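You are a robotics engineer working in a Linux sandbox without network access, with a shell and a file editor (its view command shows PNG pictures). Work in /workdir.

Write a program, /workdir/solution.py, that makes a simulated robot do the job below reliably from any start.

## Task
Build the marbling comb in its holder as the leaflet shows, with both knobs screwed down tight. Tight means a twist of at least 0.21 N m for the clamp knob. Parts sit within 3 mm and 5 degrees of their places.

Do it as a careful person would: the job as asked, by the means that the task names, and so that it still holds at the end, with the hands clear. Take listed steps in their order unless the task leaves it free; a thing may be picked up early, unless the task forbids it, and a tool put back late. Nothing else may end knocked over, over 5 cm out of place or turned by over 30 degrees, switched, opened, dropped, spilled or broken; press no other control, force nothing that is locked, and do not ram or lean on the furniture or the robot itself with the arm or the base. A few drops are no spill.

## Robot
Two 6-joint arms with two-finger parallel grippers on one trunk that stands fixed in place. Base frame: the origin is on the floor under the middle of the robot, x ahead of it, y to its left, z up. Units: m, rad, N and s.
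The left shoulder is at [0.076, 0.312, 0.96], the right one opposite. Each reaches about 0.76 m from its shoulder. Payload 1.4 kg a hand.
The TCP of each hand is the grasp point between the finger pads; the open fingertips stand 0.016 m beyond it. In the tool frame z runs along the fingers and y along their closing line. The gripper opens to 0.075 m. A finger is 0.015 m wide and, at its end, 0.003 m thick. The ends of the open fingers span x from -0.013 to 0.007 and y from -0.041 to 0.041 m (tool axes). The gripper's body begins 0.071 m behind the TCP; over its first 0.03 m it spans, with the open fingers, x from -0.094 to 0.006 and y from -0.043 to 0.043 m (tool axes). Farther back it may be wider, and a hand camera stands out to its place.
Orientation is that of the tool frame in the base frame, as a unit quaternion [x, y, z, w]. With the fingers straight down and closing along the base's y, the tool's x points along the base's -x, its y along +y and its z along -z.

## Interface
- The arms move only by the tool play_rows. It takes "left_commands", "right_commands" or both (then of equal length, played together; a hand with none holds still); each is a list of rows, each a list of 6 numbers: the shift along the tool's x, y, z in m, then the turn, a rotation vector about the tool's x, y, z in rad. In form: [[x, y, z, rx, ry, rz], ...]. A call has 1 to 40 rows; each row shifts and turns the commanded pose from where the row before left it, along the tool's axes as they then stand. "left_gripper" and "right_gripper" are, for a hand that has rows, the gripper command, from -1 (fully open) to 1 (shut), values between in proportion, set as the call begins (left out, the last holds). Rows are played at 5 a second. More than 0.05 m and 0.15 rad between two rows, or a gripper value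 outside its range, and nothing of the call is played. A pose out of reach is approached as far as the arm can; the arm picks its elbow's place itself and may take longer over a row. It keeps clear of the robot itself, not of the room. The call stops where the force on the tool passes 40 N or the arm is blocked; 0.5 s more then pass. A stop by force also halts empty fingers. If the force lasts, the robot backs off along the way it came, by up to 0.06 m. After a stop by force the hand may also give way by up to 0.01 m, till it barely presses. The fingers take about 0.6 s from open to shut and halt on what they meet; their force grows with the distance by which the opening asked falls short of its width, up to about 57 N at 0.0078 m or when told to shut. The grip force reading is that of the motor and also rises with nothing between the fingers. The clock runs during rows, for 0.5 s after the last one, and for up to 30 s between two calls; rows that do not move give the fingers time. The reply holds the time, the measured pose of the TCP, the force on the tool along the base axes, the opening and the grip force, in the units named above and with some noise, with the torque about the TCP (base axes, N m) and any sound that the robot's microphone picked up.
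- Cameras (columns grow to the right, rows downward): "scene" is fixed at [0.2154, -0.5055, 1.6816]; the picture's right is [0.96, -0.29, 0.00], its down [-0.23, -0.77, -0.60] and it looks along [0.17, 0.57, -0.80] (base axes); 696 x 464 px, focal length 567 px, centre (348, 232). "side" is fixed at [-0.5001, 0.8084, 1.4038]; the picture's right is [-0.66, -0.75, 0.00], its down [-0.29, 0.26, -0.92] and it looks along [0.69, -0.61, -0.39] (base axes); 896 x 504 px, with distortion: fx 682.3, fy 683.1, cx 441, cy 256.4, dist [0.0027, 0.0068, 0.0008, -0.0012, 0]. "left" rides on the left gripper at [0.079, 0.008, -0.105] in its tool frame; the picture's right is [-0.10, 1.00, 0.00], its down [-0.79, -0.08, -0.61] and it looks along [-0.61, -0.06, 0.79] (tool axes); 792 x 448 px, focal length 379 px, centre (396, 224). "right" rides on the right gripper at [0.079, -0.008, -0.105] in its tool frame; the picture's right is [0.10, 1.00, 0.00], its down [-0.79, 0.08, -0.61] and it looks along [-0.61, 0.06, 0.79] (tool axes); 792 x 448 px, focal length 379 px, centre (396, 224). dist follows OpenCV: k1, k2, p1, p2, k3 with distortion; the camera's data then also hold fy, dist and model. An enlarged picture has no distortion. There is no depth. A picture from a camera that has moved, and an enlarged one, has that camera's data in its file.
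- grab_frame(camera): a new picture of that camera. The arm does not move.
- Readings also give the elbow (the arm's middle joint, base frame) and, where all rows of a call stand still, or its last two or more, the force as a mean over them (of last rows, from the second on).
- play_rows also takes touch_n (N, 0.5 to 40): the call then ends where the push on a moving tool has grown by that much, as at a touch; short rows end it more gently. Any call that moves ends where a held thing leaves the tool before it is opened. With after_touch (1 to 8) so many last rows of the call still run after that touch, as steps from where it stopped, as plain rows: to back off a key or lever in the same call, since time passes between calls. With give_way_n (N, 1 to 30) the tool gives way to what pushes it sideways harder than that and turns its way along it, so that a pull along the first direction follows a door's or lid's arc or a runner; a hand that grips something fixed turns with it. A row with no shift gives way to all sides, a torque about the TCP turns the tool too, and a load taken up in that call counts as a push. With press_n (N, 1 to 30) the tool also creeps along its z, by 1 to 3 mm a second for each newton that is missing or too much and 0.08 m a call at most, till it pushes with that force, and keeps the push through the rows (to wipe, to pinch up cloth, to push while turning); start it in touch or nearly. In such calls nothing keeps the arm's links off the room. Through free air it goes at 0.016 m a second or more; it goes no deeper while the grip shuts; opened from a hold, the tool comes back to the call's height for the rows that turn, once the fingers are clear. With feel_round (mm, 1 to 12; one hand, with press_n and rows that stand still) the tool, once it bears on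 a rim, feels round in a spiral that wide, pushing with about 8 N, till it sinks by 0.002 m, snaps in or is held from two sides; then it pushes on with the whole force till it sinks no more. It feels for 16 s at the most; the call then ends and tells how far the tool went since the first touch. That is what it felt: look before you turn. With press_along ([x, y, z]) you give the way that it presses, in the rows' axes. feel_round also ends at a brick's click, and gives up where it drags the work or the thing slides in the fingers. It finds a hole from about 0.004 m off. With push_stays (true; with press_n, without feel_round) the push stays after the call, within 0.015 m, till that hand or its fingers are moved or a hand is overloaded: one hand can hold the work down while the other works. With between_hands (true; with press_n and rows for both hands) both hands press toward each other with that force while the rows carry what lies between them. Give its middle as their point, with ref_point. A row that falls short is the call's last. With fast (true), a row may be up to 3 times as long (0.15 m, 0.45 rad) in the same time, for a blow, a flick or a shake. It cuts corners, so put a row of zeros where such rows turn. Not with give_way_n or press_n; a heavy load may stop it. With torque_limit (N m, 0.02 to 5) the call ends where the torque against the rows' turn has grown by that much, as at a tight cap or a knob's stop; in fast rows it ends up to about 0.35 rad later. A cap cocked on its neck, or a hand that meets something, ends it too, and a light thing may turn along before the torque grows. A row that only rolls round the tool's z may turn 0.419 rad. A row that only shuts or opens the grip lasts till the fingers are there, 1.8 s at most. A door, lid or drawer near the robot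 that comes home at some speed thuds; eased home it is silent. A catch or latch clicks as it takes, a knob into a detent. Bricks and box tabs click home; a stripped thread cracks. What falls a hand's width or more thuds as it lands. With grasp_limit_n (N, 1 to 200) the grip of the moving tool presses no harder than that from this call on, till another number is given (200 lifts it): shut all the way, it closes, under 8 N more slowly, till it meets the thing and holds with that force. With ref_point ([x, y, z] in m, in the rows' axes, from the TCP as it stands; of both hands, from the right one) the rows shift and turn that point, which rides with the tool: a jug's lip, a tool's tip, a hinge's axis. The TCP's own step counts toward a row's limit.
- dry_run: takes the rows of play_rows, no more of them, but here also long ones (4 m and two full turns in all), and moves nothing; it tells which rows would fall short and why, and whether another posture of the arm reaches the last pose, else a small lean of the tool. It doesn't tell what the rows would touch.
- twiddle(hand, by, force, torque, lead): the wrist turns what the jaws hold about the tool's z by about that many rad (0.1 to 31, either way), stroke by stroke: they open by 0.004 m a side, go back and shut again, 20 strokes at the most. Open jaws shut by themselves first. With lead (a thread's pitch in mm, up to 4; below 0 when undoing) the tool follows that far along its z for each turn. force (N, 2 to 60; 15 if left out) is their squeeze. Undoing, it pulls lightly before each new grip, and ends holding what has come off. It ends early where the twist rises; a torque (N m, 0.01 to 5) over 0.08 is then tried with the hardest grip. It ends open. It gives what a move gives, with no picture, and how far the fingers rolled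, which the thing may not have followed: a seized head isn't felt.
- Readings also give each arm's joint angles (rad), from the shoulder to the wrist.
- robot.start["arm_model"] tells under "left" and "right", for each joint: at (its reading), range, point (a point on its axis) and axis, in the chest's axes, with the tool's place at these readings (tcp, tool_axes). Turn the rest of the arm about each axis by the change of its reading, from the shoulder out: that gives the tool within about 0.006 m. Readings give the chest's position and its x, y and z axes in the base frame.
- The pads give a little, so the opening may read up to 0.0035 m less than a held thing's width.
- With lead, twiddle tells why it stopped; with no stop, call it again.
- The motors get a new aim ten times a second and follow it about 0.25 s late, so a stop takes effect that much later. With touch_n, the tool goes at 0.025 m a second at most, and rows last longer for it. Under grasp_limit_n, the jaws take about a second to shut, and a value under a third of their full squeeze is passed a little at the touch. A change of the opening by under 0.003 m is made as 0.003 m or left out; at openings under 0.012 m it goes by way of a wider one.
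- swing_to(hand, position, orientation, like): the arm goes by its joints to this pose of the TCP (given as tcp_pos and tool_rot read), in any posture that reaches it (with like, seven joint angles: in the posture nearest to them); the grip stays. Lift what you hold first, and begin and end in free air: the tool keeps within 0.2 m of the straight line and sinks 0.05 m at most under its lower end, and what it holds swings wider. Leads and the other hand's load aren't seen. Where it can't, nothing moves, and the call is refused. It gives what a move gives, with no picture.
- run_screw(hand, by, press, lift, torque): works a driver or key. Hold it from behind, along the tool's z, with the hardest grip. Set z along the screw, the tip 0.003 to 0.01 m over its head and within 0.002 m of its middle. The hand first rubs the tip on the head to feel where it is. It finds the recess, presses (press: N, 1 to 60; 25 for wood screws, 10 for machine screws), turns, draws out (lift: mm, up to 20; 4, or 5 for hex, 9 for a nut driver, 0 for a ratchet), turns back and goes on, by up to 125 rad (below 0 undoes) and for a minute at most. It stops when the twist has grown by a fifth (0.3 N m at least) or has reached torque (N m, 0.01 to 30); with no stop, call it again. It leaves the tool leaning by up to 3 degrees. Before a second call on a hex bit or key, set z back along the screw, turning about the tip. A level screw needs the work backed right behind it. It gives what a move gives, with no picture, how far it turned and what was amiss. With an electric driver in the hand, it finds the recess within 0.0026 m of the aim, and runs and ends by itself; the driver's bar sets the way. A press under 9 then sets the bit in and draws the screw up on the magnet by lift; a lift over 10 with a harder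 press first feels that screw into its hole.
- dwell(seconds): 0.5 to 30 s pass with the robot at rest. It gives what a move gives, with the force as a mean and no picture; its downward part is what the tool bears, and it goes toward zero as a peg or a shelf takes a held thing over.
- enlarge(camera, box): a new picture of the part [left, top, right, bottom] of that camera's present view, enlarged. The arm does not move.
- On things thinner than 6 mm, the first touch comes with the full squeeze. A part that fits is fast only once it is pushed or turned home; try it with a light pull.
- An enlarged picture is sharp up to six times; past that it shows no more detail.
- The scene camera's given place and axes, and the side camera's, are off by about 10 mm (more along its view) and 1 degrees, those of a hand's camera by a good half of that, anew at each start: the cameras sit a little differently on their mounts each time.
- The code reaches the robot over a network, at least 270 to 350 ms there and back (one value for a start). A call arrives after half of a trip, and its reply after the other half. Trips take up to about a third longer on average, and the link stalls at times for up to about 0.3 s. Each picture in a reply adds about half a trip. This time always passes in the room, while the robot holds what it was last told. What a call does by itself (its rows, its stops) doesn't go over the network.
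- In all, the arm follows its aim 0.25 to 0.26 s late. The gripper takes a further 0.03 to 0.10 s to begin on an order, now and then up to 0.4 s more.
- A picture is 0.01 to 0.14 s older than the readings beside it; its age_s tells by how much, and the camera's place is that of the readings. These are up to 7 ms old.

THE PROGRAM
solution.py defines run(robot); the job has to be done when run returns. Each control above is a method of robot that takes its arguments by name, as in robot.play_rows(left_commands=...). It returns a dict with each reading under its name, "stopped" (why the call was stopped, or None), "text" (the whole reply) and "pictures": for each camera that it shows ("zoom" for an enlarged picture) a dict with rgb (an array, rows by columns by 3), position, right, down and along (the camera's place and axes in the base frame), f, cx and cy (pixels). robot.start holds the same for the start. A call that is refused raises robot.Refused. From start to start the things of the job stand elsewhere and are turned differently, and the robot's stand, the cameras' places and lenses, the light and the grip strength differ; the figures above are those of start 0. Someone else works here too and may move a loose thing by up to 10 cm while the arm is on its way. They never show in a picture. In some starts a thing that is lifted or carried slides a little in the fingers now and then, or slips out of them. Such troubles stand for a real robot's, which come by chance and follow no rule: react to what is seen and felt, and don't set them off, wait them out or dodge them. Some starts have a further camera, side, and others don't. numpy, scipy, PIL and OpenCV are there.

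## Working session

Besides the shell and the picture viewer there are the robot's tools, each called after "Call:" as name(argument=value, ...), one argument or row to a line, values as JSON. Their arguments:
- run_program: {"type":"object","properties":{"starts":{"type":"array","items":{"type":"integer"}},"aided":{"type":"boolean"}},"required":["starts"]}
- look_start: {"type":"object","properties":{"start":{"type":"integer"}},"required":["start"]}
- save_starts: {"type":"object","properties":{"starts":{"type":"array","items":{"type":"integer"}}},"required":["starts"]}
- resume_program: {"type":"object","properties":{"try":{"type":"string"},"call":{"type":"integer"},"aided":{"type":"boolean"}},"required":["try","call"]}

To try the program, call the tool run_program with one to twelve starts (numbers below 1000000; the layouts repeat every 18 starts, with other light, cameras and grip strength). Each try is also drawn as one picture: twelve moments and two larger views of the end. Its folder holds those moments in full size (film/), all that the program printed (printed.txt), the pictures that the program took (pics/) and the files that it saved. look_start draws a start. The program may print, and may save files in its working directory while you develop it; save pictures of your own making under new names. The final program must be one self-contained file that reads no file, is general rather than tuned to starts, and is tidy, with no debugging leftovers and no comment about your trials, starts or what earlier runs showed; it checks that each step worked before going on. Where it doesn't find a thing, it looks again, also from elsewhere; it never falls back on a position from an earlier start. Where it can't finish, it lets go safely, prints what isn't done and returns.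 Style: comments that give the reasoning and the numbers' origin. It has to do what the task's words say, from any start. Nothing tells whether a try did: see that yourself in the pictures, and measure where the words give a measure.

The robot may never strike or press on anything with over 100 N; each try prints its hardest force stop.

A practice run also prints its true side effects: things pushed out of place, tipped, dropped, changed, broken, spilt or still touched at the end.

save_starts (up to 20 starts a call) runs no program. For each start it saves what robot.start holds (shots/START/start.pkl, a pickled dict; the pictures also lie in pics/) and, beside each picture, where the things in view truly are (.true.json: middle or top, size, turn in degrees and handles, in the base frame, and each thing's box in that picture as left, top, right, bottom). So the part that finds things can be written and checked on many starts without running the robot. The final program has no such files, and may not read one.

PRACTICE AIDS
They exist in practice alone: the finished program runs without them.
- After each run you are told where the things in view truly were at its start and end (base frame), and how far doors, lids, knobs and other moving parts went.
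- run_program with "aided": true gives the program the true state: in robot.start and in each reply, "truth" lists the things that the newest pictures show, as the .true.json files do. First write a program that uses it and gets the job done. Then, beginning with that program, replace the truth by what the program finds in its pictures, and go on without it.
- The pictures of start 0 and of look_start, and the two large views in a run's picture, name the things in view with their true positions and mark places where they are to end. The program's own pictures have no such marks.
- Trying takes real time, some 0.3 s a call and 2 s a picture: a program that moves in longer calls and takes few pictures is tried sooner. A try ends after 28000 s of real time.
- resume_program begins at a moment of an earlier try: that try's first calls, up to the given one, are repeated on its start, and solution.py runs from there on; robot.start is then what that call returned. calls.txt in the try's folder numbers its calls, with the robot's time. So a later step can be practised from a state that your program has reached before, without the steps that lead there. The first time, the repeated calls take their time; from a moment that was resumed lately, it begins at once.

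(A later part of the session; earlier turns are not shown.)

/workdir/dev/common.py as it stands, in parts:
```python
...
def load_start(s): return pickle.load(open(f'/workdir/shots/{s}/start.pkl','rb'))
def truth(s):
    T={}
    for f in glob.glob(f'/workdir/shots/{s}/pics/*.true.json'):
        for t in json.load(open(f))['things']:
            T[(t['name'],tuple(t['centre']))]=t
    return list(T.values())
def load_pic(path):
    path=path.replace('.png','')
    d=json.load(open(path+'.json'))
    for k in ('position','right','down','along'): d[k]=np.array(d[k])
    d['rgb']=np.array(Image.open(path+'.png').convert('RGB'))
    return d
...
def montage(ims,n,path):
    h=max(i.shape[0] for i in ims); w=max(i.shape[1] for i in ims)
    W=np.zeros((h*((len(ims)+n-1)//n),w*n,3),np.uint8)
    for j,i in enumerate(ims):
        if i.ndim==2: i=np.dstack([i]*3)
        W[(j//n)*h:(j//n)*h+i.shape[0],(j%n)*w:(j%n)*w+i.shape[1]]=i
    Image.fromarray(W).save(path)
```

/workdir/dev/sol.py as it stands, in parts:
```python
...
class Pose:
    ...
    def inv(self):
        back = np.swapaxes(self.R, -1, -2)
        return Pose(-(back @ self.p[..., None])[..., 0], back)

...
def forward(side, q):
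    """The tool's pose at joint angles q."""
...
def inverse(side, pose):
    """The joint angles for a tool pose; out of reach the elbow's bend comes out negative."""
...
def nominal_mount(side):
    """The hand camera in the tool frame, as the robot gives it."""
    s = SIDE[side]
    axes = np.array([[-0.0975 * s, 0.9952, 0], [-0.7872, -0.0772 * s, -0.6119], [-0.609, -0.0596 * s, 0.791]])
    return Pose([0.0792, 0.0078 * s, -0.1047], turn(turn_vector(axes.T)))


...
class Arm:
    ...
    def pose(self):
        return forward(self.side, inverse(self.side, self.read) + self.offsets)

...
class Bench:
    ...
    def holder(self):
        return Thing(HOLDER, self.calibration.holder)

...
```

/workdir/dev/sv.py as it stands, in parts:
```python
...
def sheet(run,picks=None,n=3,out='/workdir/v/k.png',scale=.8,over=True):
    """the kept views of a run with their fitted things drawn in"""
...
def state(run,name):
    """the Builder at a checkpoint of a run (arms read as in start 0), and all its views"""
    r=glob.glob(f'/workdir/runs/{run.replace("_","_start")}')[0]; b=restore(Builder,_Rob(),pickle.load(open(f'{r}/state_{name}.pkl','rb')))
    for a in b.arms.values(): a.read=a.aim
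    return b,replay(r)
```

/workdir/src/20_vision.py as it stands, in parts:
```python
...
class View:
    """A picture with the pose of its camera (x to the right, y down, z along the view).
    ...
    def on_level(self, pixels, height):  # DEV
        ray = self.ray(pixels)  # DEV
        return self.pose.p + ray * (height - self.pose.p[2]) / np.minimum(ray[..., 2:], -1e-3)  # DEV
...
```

```bash
cd /workdir; sed -n '104,181p' runs/020_start46/log.txt | cut -c1-200 | tr -s ' ' | grep -v "^view\|^look"; sed -n '1432,1452p' runs/020_start46/log.txt | cut -c1-220; cat dev/o3.txt
```

```text
STEP 0 thick pin 162.2 169
play right 195.6 8 [ 0.5213 -0.4118 0.8432] [0.9 1.4 0. ] [-0.1 -0.1 -0.1] [-1.5 0.43 -0.23] [ 0.02 -0.04 0.01] 0.0221 0.1 
inspect thick pin 0.91 213 0.83 [ 0.7 0.3 -0.7 0.1 -0.5 -0. ] at [-146.5 -316. 58.1]
PLAN thick pin right 1.0 [-5.1609 -0. 4.7291] [ -0. -132. -0.] None
play right 199.3 3 [ 0.5153 -0.3936 0.825 ] [0.4 1. 0.6] [ 0.1 -0.2 -0. ] [0.5 0.6 0.4] [0.02 0.04 0.01] 0.0221 0.0 
play right 201.6 4 [ 0.5168 -0.3924 0.8044] [-0.6 0.8 -1.2] [ 0.2 -0.1 0.1] [-0.11 -0.12 1.05] [0.01 0. 0.03] 0.0221 0.0 
settle [1. 0.1 3.8] [-0.2 -0.1 -0.1]
play right 203.2 3 [ 0.5154 -0.3922 0.8007] [-0.3 0.5 -1.3] [ 0.4 -0. 0.2] [-0.14 -0.42 0.66] [-0.01 0.02 -0.02] 0.0221 0.1 
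settle [-0.3 0.3 0.1] [-0.2 -0.1 -0.1]
play right 205.4 3 [ 0.5162 -0.3925 0.8002] [-1.1 0.8 -0.8] [0.1 0. 0. ] [-0.11 -0.09 0.68] [-0.02 0.06 0.02] 0.0109 19.7 
took thick pin 12.0 10.9
play right 207.1 3 [ 0.5147 -0.3922 0.8374] [0.6 0.4 1.8] [ 0.1 -0.1 0. ] [ 0.3 -0.4 -0.1] [ 0. 0.02 -0.02] 0.0109 20.2 
play right 211.0 12 [ 0.6793 -0.1673 0.8786] [ 0. 0.8 -1.6] [ 0. -0.3 -0. ] [-0.21 -0.22 0.17] [0.03 0.03 0.01] 0.0106 19.8 
in hand 0.95 178 [ 0.5 1. -0. ] tip [-1.6 0.6 1.1]
bar 0.84 124 [ 0.7 -0.5 0.8] [ 0.1 -0.2 -0.2]
settle [-2.3 -0.2 7.4] [ 0.2 1.4 -0. ]
play right 214.5 3 [ 0.6791 -0.1676 0.8683] [0.7 1.4 1.2] [-0. -0.5 -0. ] [2.76 0.41 0.16] [ 0.01 0.01 -0.04] 0.0106 19.0 
settle [-1.5 -0.4 -2.8] [0. 0.3 0. ]
play right 216.1 3 [ 0.6804 -0.1669 0.8706] [0.7 1.2 1.8] [-0.2 -0.3 -0.1] [ 1.9 0.59 -0.44] [ 0.04 -0.01 0. ] 0.0106 19.9 
settle [ 0.1 0.4 -0.5] [ 0.2 -0.1 0.1]
in hand 0.93 176 [-0. 0.2 -0. ] tip [-0.2 -0. 0. ]
bar 0.89 144 [-0.1 1.2 0.7] [-0. -0. 0.]
off [ 0. -0.7 1.4]
settle [-0. -0.7 -1.1] [0.2 0. 0.1]
play right 219.6 3 [ 0.6821 -0.1665 0.8741] [-0.9 1.7 -0.6] [-0.1 0.1 0.2] [-2.07 -0.67 -0.26] [-0.01 -0.01 -0.03] 0.0106 19.3 
settle [ 2.2 -0.8 2.3] [-0.2 -0.4 -0.3]
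play right 221.5 3 [ 0.6805 -0.1657 0.8722] [-1.2 1.5 -1. ] [ 0. -0.1 0.1] [1. 0.37 0.54] [-0.01 0.01 0.04] 0.0106 19.4 
settle [0. 0.1 0.3] [-0.1 0.2 0.1]
in hand 0.93 176 [-0. -0. -0.] tip [ 0. -0. 0.]
bar 0.9 139 [-0.7 1.3 -0.2] [0. 0.1 0.1]
off [ 1. -1.3 3.3]
settle [ 1. -1.4 0.8] [-0.2 0. 0.1]
play right 225.0 3 [ 0.6788 -0.1647 0.868 ] [-0.5 1.7 2.4] [ 0.2 -0.3 -0. ] [ 3.06 0.56 -0.29] [-0.06 0.01 0.01] 0.0106 19.5 
settle [-1.2 -0.2 -3.6] [-0.2 0.3 0.1]
play right 226.6 3 [ 0.6791 -0.1644 0.8706] [-0. 1.4 3.4] [ 0.3 -0.4 -0. ] [ 0.59 0.02 -0.78] [-0.01 -0.01 0.01] 0.0106 19.2 
settle [-0.6 0.3 -1.1] [-0. 0.1 0. ]
play right 228.2 3 [ 0.679 -0.1652 0.8734] [0.7 1.9 1.7] [ 0.2 -0.3 -0.1] [ 0.5 0.12 -0.8 ] [-0.01 0.02 0.03] 0.0106 19.4 
settle [-0.5 -0.4 1.7] [ 0.1 -0.1 0.1]
play right 229.9 3 [ 0.6799 -0.1649 0.8736] [ 0.5 2.1 -0.2] [ 0.1 -0. -0.2] [-2.18 -0.64 0. ] [-0.02 0.01 0.01] 0.0106 19.2 
settle [ 0.5 -0.1 1.9] [ 0.1 -0.3 0.1]
play right 231.5 3 [ 0.68 -0.1645 0.8714] [0.2 1.9 0. ] [0.2 0.1 0.1] [0.4 0.05 0.41] [0. 0.01 0.03] 0.0106 19.4 
settle [ 0.5 0. -0.3] [-0.1 -0.2 -0.4]
in hand 0.95 181 [-0.1 0. -0. ] tip [ 0. -0.1 -0. ]
bar 0.89 138 [-0.4 0.4 -0.3] [-0. 0. 0.]
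off [ 0.9 -0.6 2.5]
play right 235.7 5 [ 0.6795 -0.1642 0.861 ] [ 0. 2.2 -0.1] [0.2 0.2 0.2] [2.9 0.4 0.9] [-0.02 0.02 0.03] 0.0109 20.1 
in [ 0.2 -0. -7.8]
in hand 0.92 135 [-0.1 -0.1 0. ] tip [ 0.1 -0.1 0. ]
bar 0.93 161 [ 0.6 -0.4 -0.3] [ 0.2 -0.1 0.3]
seen [-0.6 0.3 -7.9]
play right 239.9 6 [ 0.6799 -0.1645 0.8295] [0.3 2.1 0.3] [ 0.4 -0.3 0.2] [-2. -0.6 0. ] [-0.03 0. 0. ] 0.0109 19.7 
down [ -0.4 -0.1 -39.1]
play right 241.7 3 [ 0.68 -0.1648 0.8289] [0.2 2.4 0.8] [ 0.3 -0.1 0.1] [0.79 0.21 0.2 ] [-0.02 0.03 0. ] 0.0207 0.0 
play right 243.3 3 [ 0.6808 -0.1641 0.8523] [-0.6 1.6 2.4] [0.3 0.1 0.1] [0. 0. 0.] [-0.03 -0.02 0. ] 0.0207 0.0 
seated thick pin 0.94 163 [ 0.2 2.1 1.6 0. -0.3 0. ]
TROUBLE a thick pin does not seem to sit in its place persist:2207/insert:1954/confirm:1901
play right 246.8 5 [ 0.681 -0.1637 0.9071] [-1.1 1.2 2.6] [0.3 0.2 0.1] [ 2.7 0.3 -1.1] [ 0. -0.01 0.02] 0.0207 0.1 
play right 249.8 9 [ 0.6587 -0.1568 0.8539] [-1.1 2.4 -1.6] [-0.2 0. 0.5] [-1.59 -0.27 -0.15] [-0.01 0.01 -0.06] 0.0 25.6 
inspect thick pin 0.87 134 0.42 [ 0.4 3.5 -0. 0.3 -0.3 -0. ] at [ 12.8 -81.5 76.5]
CHECKPOINT done0 71
view 173
play left 1309.7 7 [0.3563 0.4555 0.9041] [-16.   23.2  -2.9] [ 6.7  3.6 -0.3] [ 6.8 -9.8  1.8] [ 0.08  0.08 -0.05] 0.0 26.6 
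STOP clock: 1309.7
left_tcp_pos: [0.346, 0.4564, 0.9055]
left_tool_rot: [0.252, 0.952, -0.117, 0.13]
left_ft_force: [6.8, -9.8, 1.8]
left_torque: [0.08, 0.08, -0.05]
left_opening: 0.0
left_grip_force: 26.6
left_joint angles: [-0.564, 0.307, 0.0, 1.754, 1.073, 1.22, -1.079]
left_elbow: [0.145, 0.353, 1.2121]
right_tcp_pos: [0.2889, -0.4305, 0.9847]
right_tool_rot: [-0.101, 0.988, -0.002, 0.114]
right_ft_force: [0.3, -0.3, -0.3]
right_torque: [-0.01, 0.06, -0.02]
right_opening: 0.0
right_grip_force: 29.3
right_joint angles: [-0.492, -0.082, 0.0, 1.869, 1.162, 1.447, -0.684]
right_elbow: [0.0589, -0.2
play left 1311.1 2 [0.3545 0.4578 0.9039] [-14.1  20.9  -2.6] [ 6.1  4.4 -0. ] [ 13.4 -19.5   0. ] [ 0.12  0.14 -0.11] 0.0 26.6 
STOP clock: 1311.1
0 22 22 [] 0.0
1 22 22 [] 0.0
2 22 22 [('cork strip', 7)] 0.0
3 22 22 [] 0.0
4 22 22 [] 0.0
5 22 22 [] 0.0
```

```bash
cd /workdir/dev; cat common.py | head -50; ls ../runs/020_start46/ ../runs/020_start46/film ../shots | head -80; python -c "
from common import *
a=[cv2.imread(f)[...,::-1] for f in sorted(glob.glob('/workdir/runs/020_start46/pics/000_*.png'))]
print([x.shape for x in a]); montage([cv2.resize(x,(800,500)) for x in a],2,'/workdir/v/k.png')"
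```

```text
import numpy as np, pickle, json, glob, cv2
from PIL import Image
from scipy.spatial.transform import Rotation as Rot
np.set_printoptions(precision=4, suppress=True, linewidth=170)
def load_start(s): return pickle.load(open(f'/workdir/shots/{s}/start.pkl','rb'))
def truth(s):
    T={}
    for f in glob.glob(f'/workdir/shots/{s}/pics/*.true.json'):
        for t in json.load(open(f))['things']:
            T[(t['name'],tuple(t['centre']))]=t
    return list(T.values())
def load_pic(path):
    path=path.replace('.png','')
    d=json.load(open(path+'.json'))
    for k in ('position','right','down','along'): d[k]=np.array(d[k])
    d['rgb']=np.array(Image.open(path+'.png').convert('RGB'))
    return d
def proj(p,X):
    X=np.asarray(X,float)-p['position']
    z=X@p['along']
    return np.stack([p['cx']+p['f']*(X@p['right'])/z,p['cy']+p.get('fy',p['f'])*(X@p['down'])/z],-1)
def rect(p,z,x0=0.25,x1=0.85,y0=-0.55,y1=0.55,res=0.002):
    xs=np.arange(x1,x0,-res); ys=np.arange(y1,y0,-res)
    X=np.stack(np.broadcast_arrays(xs[:,None],ys[None,:],z),-1)
    uv=proj(p,X).astype(np.float32)
    return cv2.remap(p['rgb'],uv[...,0]-0.5,uv[...,1]-0.5,cv2.INTER_LINEAR)
def montage(ims,n,path):
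    h=max(i.shape[0] for i in ims); w=max(i.shape[1] for i in ims)
    W=np.zeros((h*((len(ims)+n-1)//n),w*n,3),np.uint8)
    for j,i in enumerate(ims):
        if i.ndim==2: i=np.dstack([i]*3)
        W[(j//n)*h:(j//n)*h+i.shape[0],(j%n)*w:(j%n)*w+i.shape[1]]=i
    Image.fromarray(W).save(path)
../runs/020_start46/:
calls.txt
film
film.png
kept.pkl
log.txt
pics
printed.txt
solution.py
state_done0.pkl
state_done1.pkl
state_done10.pkl
state_done11.pkl
state_done14.pkl
state_done2.pkl
state_done3.pkl
state_done4.pkl
state_done5.pkl
state_done6.pkl
state_done8.pkl
state_done9.pkl
state_survey.pkl
views.pkl

../runs/020_start46/film:
00_0s.png
01_59s.png
02_162s.png
03_289s.png
04_399s.png
05_611s.png
06_835s.png
07_1206s.png
08_1413s.png
09_1747s.png
10_2042s.png
11_2502s.png

../shots:
0
1
10
11
12
13
14
15
16
17
2
3
4
5
6
7
8
9
[(448, 792, 3), (448, 792, 3), (464, 696, 3), (504, 896, 3)]
```

View /workdir/v/k.png

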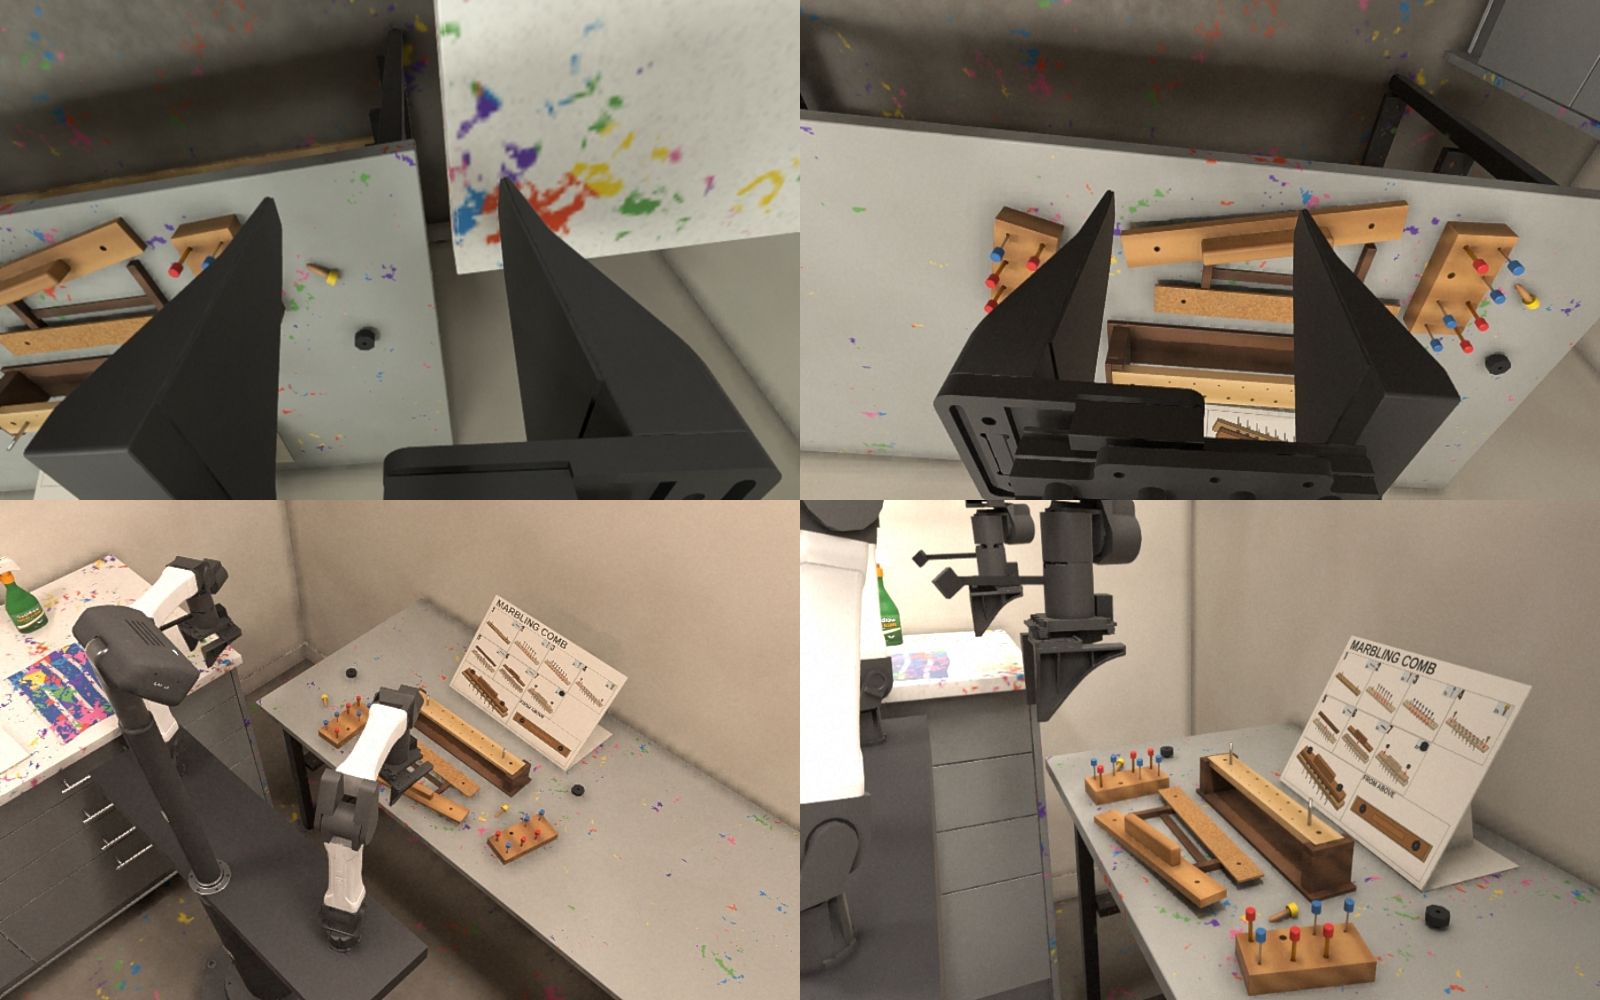

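```bash
cd /workdir/dev; cat > t45.py <<'EOF'
from sv import *
b,V=state('020_46','survey'); a=b.arms['left']; pic=load_pic('/workdir/runs/020_start46/pics/000_left')
v=View(pic); read=v.pose@nominal_mount('left').inv+-a.picture_shift; v.pose=forward('left',inverse('left',read)+a.offsets)@a.mount
H=b.holder.pose
for z in (.89,.9,.91):
    print(z,[(H.inv@v.on_level(np.array(p)*[.99,.896],z)).round(3) for p in ((457,273),(437,2),(798,229))])
print('table',[(H.inv@v.on_level(np.array(p)*[.99,.896],b.table)).round(3) for p in ((415,147),(452,440))])
s=View(load_pic('/workdir/runs/020_start46/pics/000_scene'))
for z in (.89,.9,.91): print(z,(H.inv@s.on_level(np.array((241,160))*[.87,.928],z)).round(3), (H.inv@s.on_level(np.array((30,130))*[.87,.928],z)).round(3))
ims=[]
for k in range(18):
    p=load_start(k)['pictures']['left']; T=[t for t in truth(k) if 'holder' in t['name'] or 'pin bar' in t['name']]
    ims.append(cv2.resize(p['rgb'],(396,224)))
    print(k,[(t['name'],np.round(t['centre'],3),t.get('turn')) for t in T][:1],load_start(k)['left_tcp_pos'])
montage(ims,4,'/workdir/v/k.png')
EOF
python t45.py; cat o3.txt
```

```text
0.89 [array([-0.262,  0.536,  0.081]), array([-0.429,  0.536,  0.081]), array([-0.262,  0.777,  0.081])]
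0.9 [array([-0.271,  0.535,  0.091]), array([-0.43 ,  0.536,  0.091]), array([-0.271,  0.765,  0.091])]
0.91 [array([-0.28 ,  0.535,  0.101]), array([-0.432,  0.535,  0.101]), array([-0.28 ,  0.753,  0.101])]
table [array([-0.287,  0.512, -0.071]), array([ 0.287,  0.51 , -0.071])]
0.89 [-0.287  0.567  0.081] [-0.636  1.062  0.081]
0.9 [-0.291  0.558  0.091] [-0.638  1.049  0.091]
0.91 [-0.296  0.548  0.101] [-0.641  1.036  0.101]
0 [] [0.2449, 0.4808, 1.0164]
1 [] [0.2342, 0.4887, 1.0157]
2 [] [0.2709, 0.4452, 1.0144]
3 [] [0.2346, 0.4893, 1.0161]
4 [] [0.2674, 0.4513, 1.0138]
5 [] [0.2572, 0.4628, 1.0161]
6 [] [0.2614, 0.0797, 1.0163]
7 [] [0.2463, 0.478, 1.0161]
8 [] [0.2196, 0.5061, 1.0165]
9 [] [0.2279, 0.4998, 1.0171]
10 [] [0.2799, 0.4351, 1.0157]
11 [] [0.2782, 0.437, 1.0154]
12 [] [0.2763, 0.4405, 1.0155]
13 [] [0.2775, 0.4355, 1.0149]
14 [] [0.2745, 0.4386, 1.0147]
15 [] [0.2681, 0.4554, 1.015]
16 [] [0.2551, 0.4707, 1.015]
17 [] [0.256, 0.4698, 1.0159]
0 22 22 [] 0.0
1 22 22 [] 0.0
2 22 22 [('cork strip', 7)] 0.0
3 22 22 [] 0.0
4 22 22 [] 0.0
5 22 22 [] 0.0
6 22 22 [('thin pin', 4), ('knob', 514)] 0.0
7 22 22 [] 0.0
```

View /workdir/v/k.png

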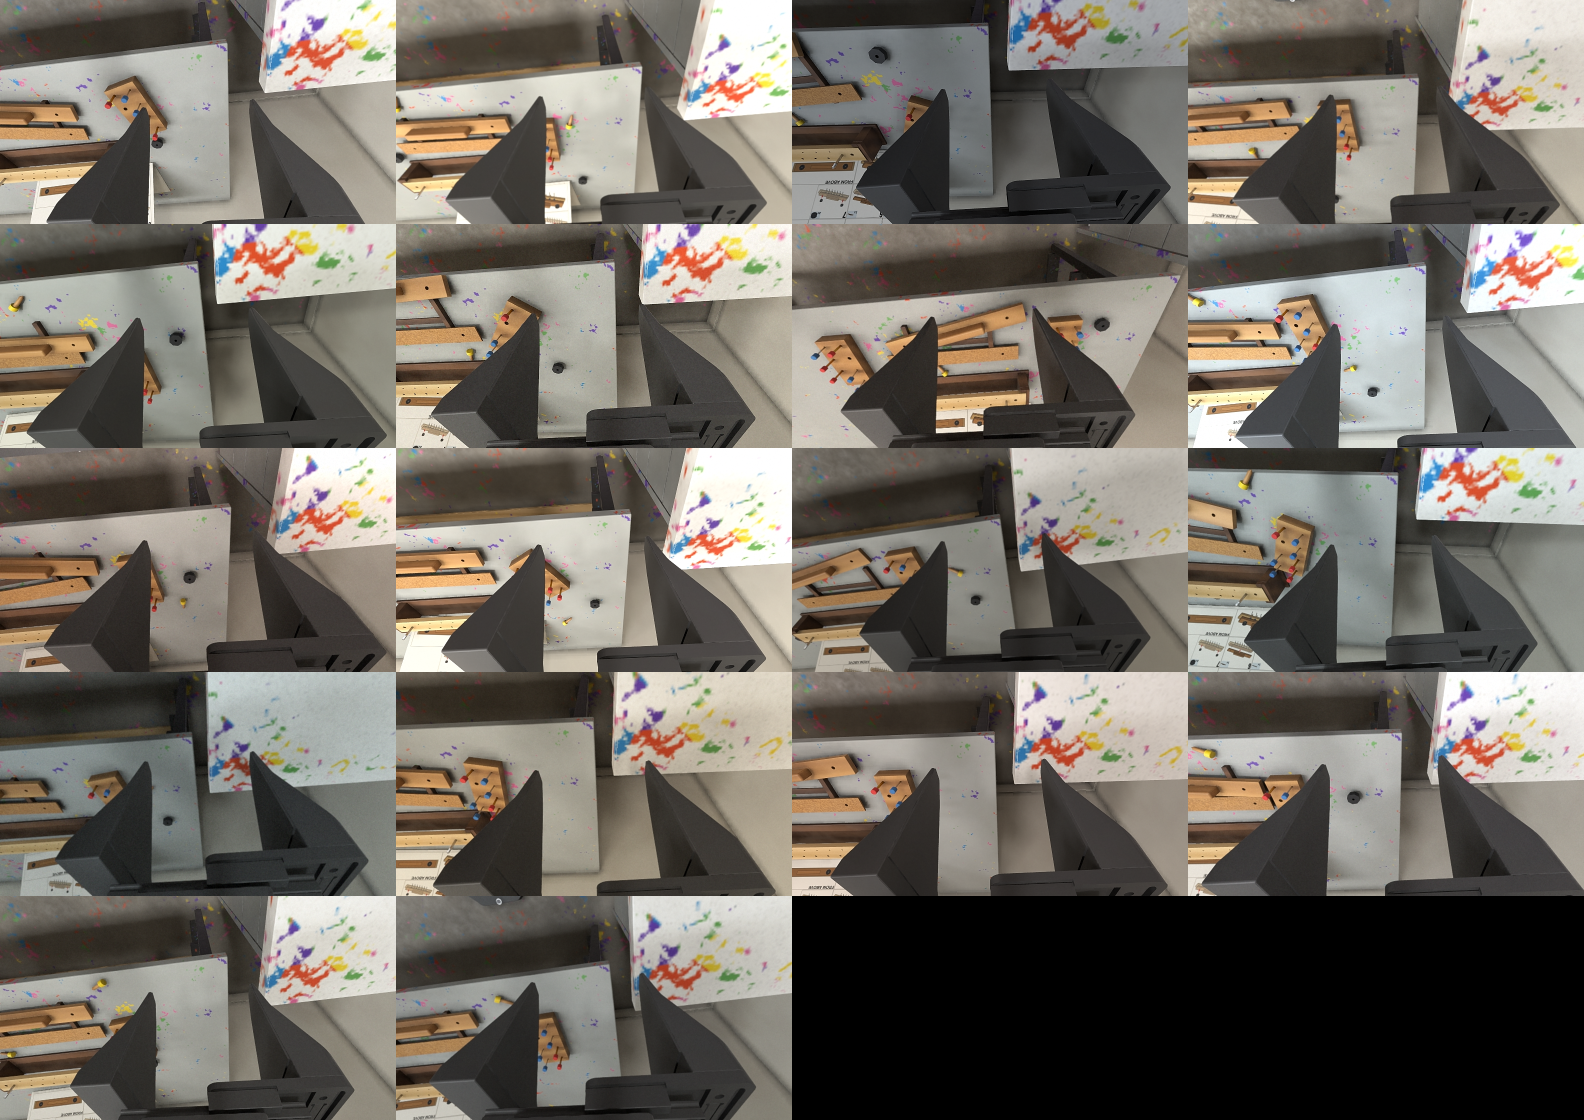

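```bash
cd /workdir; sed -n '1430,1735p' runs/020_start46/log.txt | grep -E "^(play|TROUBLE|STOP)" | cut -c1-330 | tr -s ' ' | grep -n -B1 -A2 STOP | grep -v STOP | cut -c1-300; ls runs | head -100 | tr '\n' ' '; grep -h -i "short\|clear of" runs/*/calls.txt runs/*/log.txt | cut -c1-250 | sort | uniq | head
```

```text
2-play left 1309.7 7 [0.3563 0.4555 0.9041] [-16. 23.2 -2.9] [ 6.7 3.6 -0.3] [ 6.8 -9.8 1.8] [ 0.08 0.08 -0.05] 0.0 26.6 
4-play left 1311.1 2 [0.3545 0.4578 0.9039] [-14.1 20.9 -2.6] [ 6.1 4.4 -0. ] [ 13.4 -19.5 0. ] [ 0.12 0.14 -0.11] 0.0 26.6 
6-play left 1312.5 2 [0.3532 0.4599 0.9036] [-12.8 18.9 -2.3] [ 5.8 4.2 -0.1] [ 17.1 -26.5 2.6] [ 0.23 0.1 -0.13] 0.0 26.7 
8-TROUBLE the left hand stopped on its way: fell short persist:2206/recover:2198/sweep:1253/go:1187
9-play left 1314.0 3 [0.3536 0.4466 0.9063] [-0.6 13.2 -2.7] [ 3.7 0.4 -0.7] [ 16.92 -28.35 5.72] [-0.03 0. 0. ] 0.0101 0.1 stopped in row 3 (left hand): the arm was blocked (hand on something outside); the commanded pose is now the measured one
11-play left 1315.9 5 [0.3519 0.4517 0.9577] [ 1.7 -5. 3.5] [-2.5 -1.1 0.6] [ 0.1 -1.3 -0.7] [-0.03 -0.02 -0.03] 0.0101 0.1 
12-play left 1320.5 17 [0.6219 0.0293 0.8407] [ 9.1 -9. 27. ] [-3. -1.3 0.8] [-2.59 1.06 0.29] [-0.03 -0.01 -0.02] 0.0 27.7 
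14-play left 1322.2 3 [0.6332 0.02 0.8686] [-2.4 0.3 -0.8] [-0.1 0.1 -0.4] [-0.71 0.57 0.37] [-0.05 -0.03 -0.01] 0.0 28.6 
15-play left 1330.3 15 [0.2833 0.3835 0.9015] [1.2 2.4 3.5] [-0.1 0.2 -0.2] [0.3 0.5 0.6] [ 0.03 -0.01 -0.03] 0.0 28.1 
--
40-play left 1423.3 6 [0.3214 0.4597 0.9107] [-22.8 31. -8.8] [8.6 7.7 1.9] [ 10.7 -11.1 3.1] [ 0.02 -0.05 -0.08] 0.0 28.1 
42-play left 1424.9 3 [0.315 0.4636 0.911 ] [-16.4 27.3 -9.3] [8. 5.8 1.1] [ 19.9 -22.1 4.1] [-0.04 -0.02 -0.03] 0.0 27.6 
44-play left 1426.6 3 [0.3174 0.4558 0.914 ] [-19. 35.1 -12.3] [10.6 7.1 1. ] [ 0.5 -1.1 -0.1] [-0.02 0.01 0.03] 0.0 28.6 stopped in row 3 (left hand): the arm was blocked (hand on something outside); the commanded pose is now the measured one
46-TROUBLE the left hand stopped on its way: stopped in row 3 (left hand): the arm was blocked (hand on something outside); the commanded pose is now the measured one persist:2206/recover:2198/sweep:1253/go:1187
47-play left 1428.4 3 [0.3132 0.4536 0.913 ] [4.3 2.2 0.9] [ 0.1 -1.5 -0.1] [-0.45 -3.44 3.57] [ 0.04 -0.02 0.02] 0.0098 0.0 
--
49-play left 1435.3 18 [0.6157 0.0582 0.8311] [ 5.6 -12.4 34.6] [-3.2 -1.8 0.1] [-2.37 0.72 0. ] [-0.01 0. -0.02] 0.0 26.7 
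51-play left 1437.0 3 [0.6221 0.0464 0.8624] [-1.1 -0.6 3.6] [-0.1 -0.1 -0.4] [-0.71 0.26 -0.66] [0. 0.01 0. ] 0.0 26.3 
52-play left 1445.3 14 [0.2854 0.3923 0.9357] [ 0.3 -0.3 2.2] [-0. -0.2 -0.1] [1.5 0.3 0.4] [0.02 0. 0.01] 0.0 27.0 
53-play left 1448.8 8 [0.4157 0.489 0.9177] [ 46.8 29.3 -18.4] [ 5.4 -9.4 -4. ] [ -4.3 -14.8 28.4] [-0.05 0.18 0.12] 0.0 26.5 
55-play left 1450.3 3 [0.3991 0.4805 0.9234] [ 63.1 38. -24.6] [ 7.4 -13.3 -5. ] [-1.4 -3.2 12.4] [-0.12 -0.01 0.03] 0.0 0.1 stopped in row 3 (left hand): the force on the tool passed its limit at 51 N (the readings are from after the stop); the commanded pose is now the measured one
57-TROUBLE the left hand stopped on its way: stopped in row 3 (left hand): the force on the tool passed its limit at 51 N (the readings are from after the stop); the commanded pose is now the measured one persist:2206/recover:2196/sweep:1253/go:1187
58-play left 1451.9 3 [0.4156 0.4881 0.9371] [-16.2 -7.8 8.8] [-1.5 3.9 0.8] [-0.6 -0.7 -0.8] [-0.05 -0.01 0.01] 0.0 0.1 
002_start9 003_start0 004_start0 004_start1 004_start2 004_start3 005_start14 006_start14 007_start0 007_start14 007_start4 007_start9 008_start0 008_start1 008_start2 008_start3 008_start4 008_start5 008_start6 008_start7 008_start8 009_start10 009_start11 009_start12 009_start13 009_start14 009_start15 009_start16 009_start17 009_start9 010_start0 010_start4 010_start9 011_start18 011_start19 011_start20 011_start21 011_start22 011_start23 011_start24 011_start25 011_start26 012_start21 012_start27 012_start28 012_start29 012_start30 012_start31 012_start32 012_start33 012_start34 012_start35 013_start30 014_start0 014_start12 014_start9 015_start0 015_start10 015_start15 016_start1 016_start3 017_start15 017_start3 017_start4 017_start7 018_start12 018_start15 018_start5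 018_start7 019_start12 019_start15 019_start5 019_start7 020_start36 020_start37 020_start38 020_start40 020_start42 020_start44 020_start45 020_start46 020_start47 020_start48 020_start50 020_start52 TROUBLE the left hand stopped on its way: fell short
TROUBLE the left hand stopped on its way: fell short persist:2206/recover:2198/sweep:1253/go:1187
```

```bash
cd /workdir; sed -n '2012,2045p;2371,2380p;2490,2512p' runs/020_start46/log.txt | grep -v "^look\|_tcp_pos\|_tool_rot\|_torque\|_force\|_opening\|_joint\|_elbow" | cut -c1-230 | tr -s ' '; cd dev; python -c "
from sv import *
print(sheet('020_46',slice(-3,None),n=3,scale=.65))"; cat o3.txt | tail -n +9
```

```text
play left 1819.1 11 [0.4899 0.2801 0.8153] [ 4.6 1.2 -0.6] [-0.1 -0.2 0.7] [-2.22 -0.23 -0.13] [ 0. -0.02 0.01] 0.0 0.1 
view 244
inspect guide peg 0.96 251 0.66 [-0.6 0.9 0.9 2.2 -2.5 -0. ] at [-184.3 343.7 8. ]
viewpoint right 1650 0.57
play left 1836.2 10 [0.28 0.4339 0.9798] [ 0.1 -3.8 0.2] [-0.5 -0.4 0.2] [0.8 0. 0.4] [0. 0.01 0.02] 0.0 0.1 
play right 1840.0 14 [ 0.4209 -0.0789 0.8201] [ 6.1 -0.1 -1.7] [-0.4 -0.5 -0.6] [-1.4 -0.71 0.18] [0. 0.02 0. ] 0.028 0.0 
view 245
inspect clamp bar 0.9 358 0.74 [ 3.7 -3.7 -2.9 0.5 -0.6 0.2] at [-230.4 -15.1 11.3]
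PLAN clamp bar right 0.05 [ 0. 40.4052 20.4294] [ 116. -116. -21.] None
play right 1846.4 13 [ 0.4376 -0.0484 0.7963] [ 6.3 -2.1 -1.8] [-0.1 -0.2 -0.2] [-0.6 0.3 0.5] [0.02 0.02 0.02] 0.028 0.0 
play right 1847.9 4 [ 0.4375 -0.0484 0.7956] [ 12.9 -4.2 -26.2] [-0.5 -0.7 -0.3] [1.1 1.2 3.1] [-0.04 -0.01 0.02] 0.028 0.1 stopped in row 1 (right hand): the force on the tool changed by as much as was asked; the commanded pos
STOP clock: 1847.9
settle [-6.4 2.2 26.2] [0.4 0.5 0.1]
play right 1849.6 3 [ 0.4358 -0.052 0.7854] [ 8.1 1.7 -15.7] [ 0.2 -2.1 0.3] [-7.89 -4.39 34.5 ] [-0.11 -0.35 -0.04] 0.0272 0.0 
settle [-8.4 -1.5 15.9] [-0.2 2.1 -0.3]
TROUBLE something is in the way of the right hand persist:2207/insert:1912/fetch_for:1845/fetch:1809/rake:1777/fetch:1814/take:1601/descend:1589
STEP 15 cork strip 2243.5 636
viewpoint right 616 0.87
play left 2252.2 15 [0.2801 0.432 0.9803] [-0.1 -2. -0.3] [-0.4 -0.4 0.2] [ 1. 0. -0.2] [-0.01 0.02 0.01] 0.0 39.7 
play right 2256.0 14 [ 0.7251 -0.3491 0.7966] [-1.7 -0.4 -2.8] [ 0.2 0. -0.2] [-0.99 0.24 0.53] [ 0. -0.02 0.01] 0.0 39.7 
view 292
inspect knob 0.05 12 0.02 [-0.2 -0. -0.4 0.2 -0.1 23.3] at [ 87.1 -304. 10.8]
TROUBLE a knob is not where it was persist:2207/bring_knobs_near:2041/fetch:1805/inspect:1580
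play right 2260.1 3 [ 0.7249 -0.3492 0.7962] [-1.5 -0.3 -2.4] [ 0.2 0. -0.2] [-0.3 0. 0.15] [ 0. -0.01 -0.02] 0.0101 0.0 
play right 2262.1 5 [ 0.7254 -0.3496 0.8465] [-1.6 -0. 2.2] [ 0.2 -0.1 -0.2] [-0.7 -0.2 -0.4] [ 0.04 -0.01 0.03] 0.0101 0.1 
play right 2426.2 3 [ 0.6653 -0.4256 0.7553] [-2.9 1.4 -1.8] [ 0.2 0.4 -0.3] [-3.1 0.52 0.69] [ 0. 0. -0.02] 0.0305 23.2 
settle [ 1.1 -0.2 -0.3] [ 0. -0.3 0.1]
play right 2427.8 3 [ 0.6644 -0.4253 0.7555] [-3.1 1.3 -1.6] [ 0. 0. -0.3] [-2.59 0.72 0.27] [ 0.01 -0.02 0. ] 0.0305 23.0 
settle [ 0.1 0.1 -0.1] [0.2 0.4 0.1]
play right 2429.6 3 [ 0.6636 -0.4254 0.7546] [-2.3 1.4 -0.6] [-0. 0. -0.2] [0.58 0.22 1.19] [-0.06 0.04 -0.04] 0.0403 0.0 
play right 2431.2 3 [ 0.6636 -0.4246 0.7818] [-2.1 0.6 2. ] [-0. 0. -0.5] [ 0.8 -0.6 -0.6] [ 0. -0.02 -0.02] 0.0403 0.2 
viewpoint left 1272 0.96
play right 2435.8 11 [ 0.2833 -0.4341 0.9808] [-3.3 4.1 -0.9] [ 0.2 0.3 -0.1] [ 0.7 -0.9 0.8] [ 0.01 -0.01 -0.01] 0.0403 0.0 
play left 2439.2 12 [0.6331 0.3464 0.7936] [ 0.8 -5. 2.8] [-0.7 -0.7 0.3] [-2.2 -0.41 -0.16] [ 0.01 0.02 -0.01] 0.04 0.1 
view 307
inspect knob 0.93 229 0.93 [ 3.4 2.8 0.2 -2.3 0.2 4.5] at [-23.8 402.8 10.3]
PLAN knob left 0.87 [-6.3093 -0. 9.0107] [ -0. -145. -0.] None
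play left 2442.9 3 [0.6512 0.3299 0.7797] [ 0.4 -5.6 2.4] [-0.2 -0.3 0.4] [-3.8 -0.4 0.2] [ 0. -0.01 -0.02] 0.04 0.0 
play left 2445.1 4 [0.6507 0.3229 0.7587] [ 1.1 -4.1 2.8] [-0.2 -0.5 0.1] [ 0.33 -0.29 0.22] [-0.01 -0.02 -0.02] 0.04 0.1 
settle [-0.8 -1.4 1.6] [-0.1 0.2 0.3]
play left 2446.7 3 [0.6514 0.3234 0.7573] [ 1.2 -3.3 2.6] [-0.1 -0.4 -0. ] [0.12 0.03 0.53] [-0.01 -0.02 0.02] 0.04 0.1 
settle [-0.1 -0.8 0.2] [-0.1 -0.1 0.1]
play left 2449.3 3 [0.6513 0.3252 0.756 ] [ 1.3 -5. 3.9] [-0.2 -0.4 -0.1] [ 0.45 -0.28 0.32] [-0.02 -0.01 0.04] 0.0179 26.6 
took knob 29.6 17.9
play left 2451.1 3 [0.6513 0.3249 0.756 ] [ 1.3 -4.7 3.9] [-0.2 -0.4 -0.1] [ 0.12 -0.11 0.29] [ 0.03 -0.03 0.01] 0.0398 0.2 
TROUBLE the left fingers missed a knob persist:2207/bring_knobs_near:2041/fetch:1814/take:1602/grasp:1596
play left 2453.1 5 [0.6506 0.3244 0.8094] [ 1.7 -4.2 5.5] [-0.2 -0.4 -0.1] [ 0.6 -0.8 0.1] [ 0. 0.01 -0.04] 0.0398 0.1 
[306, 307, 318]
8 22 22 [] 0.0
9 22 22 [] 0.0
10 22 22 [('guide peg', 4)] 0.0
11 22 22 [('knob', 4)] 2.0
```

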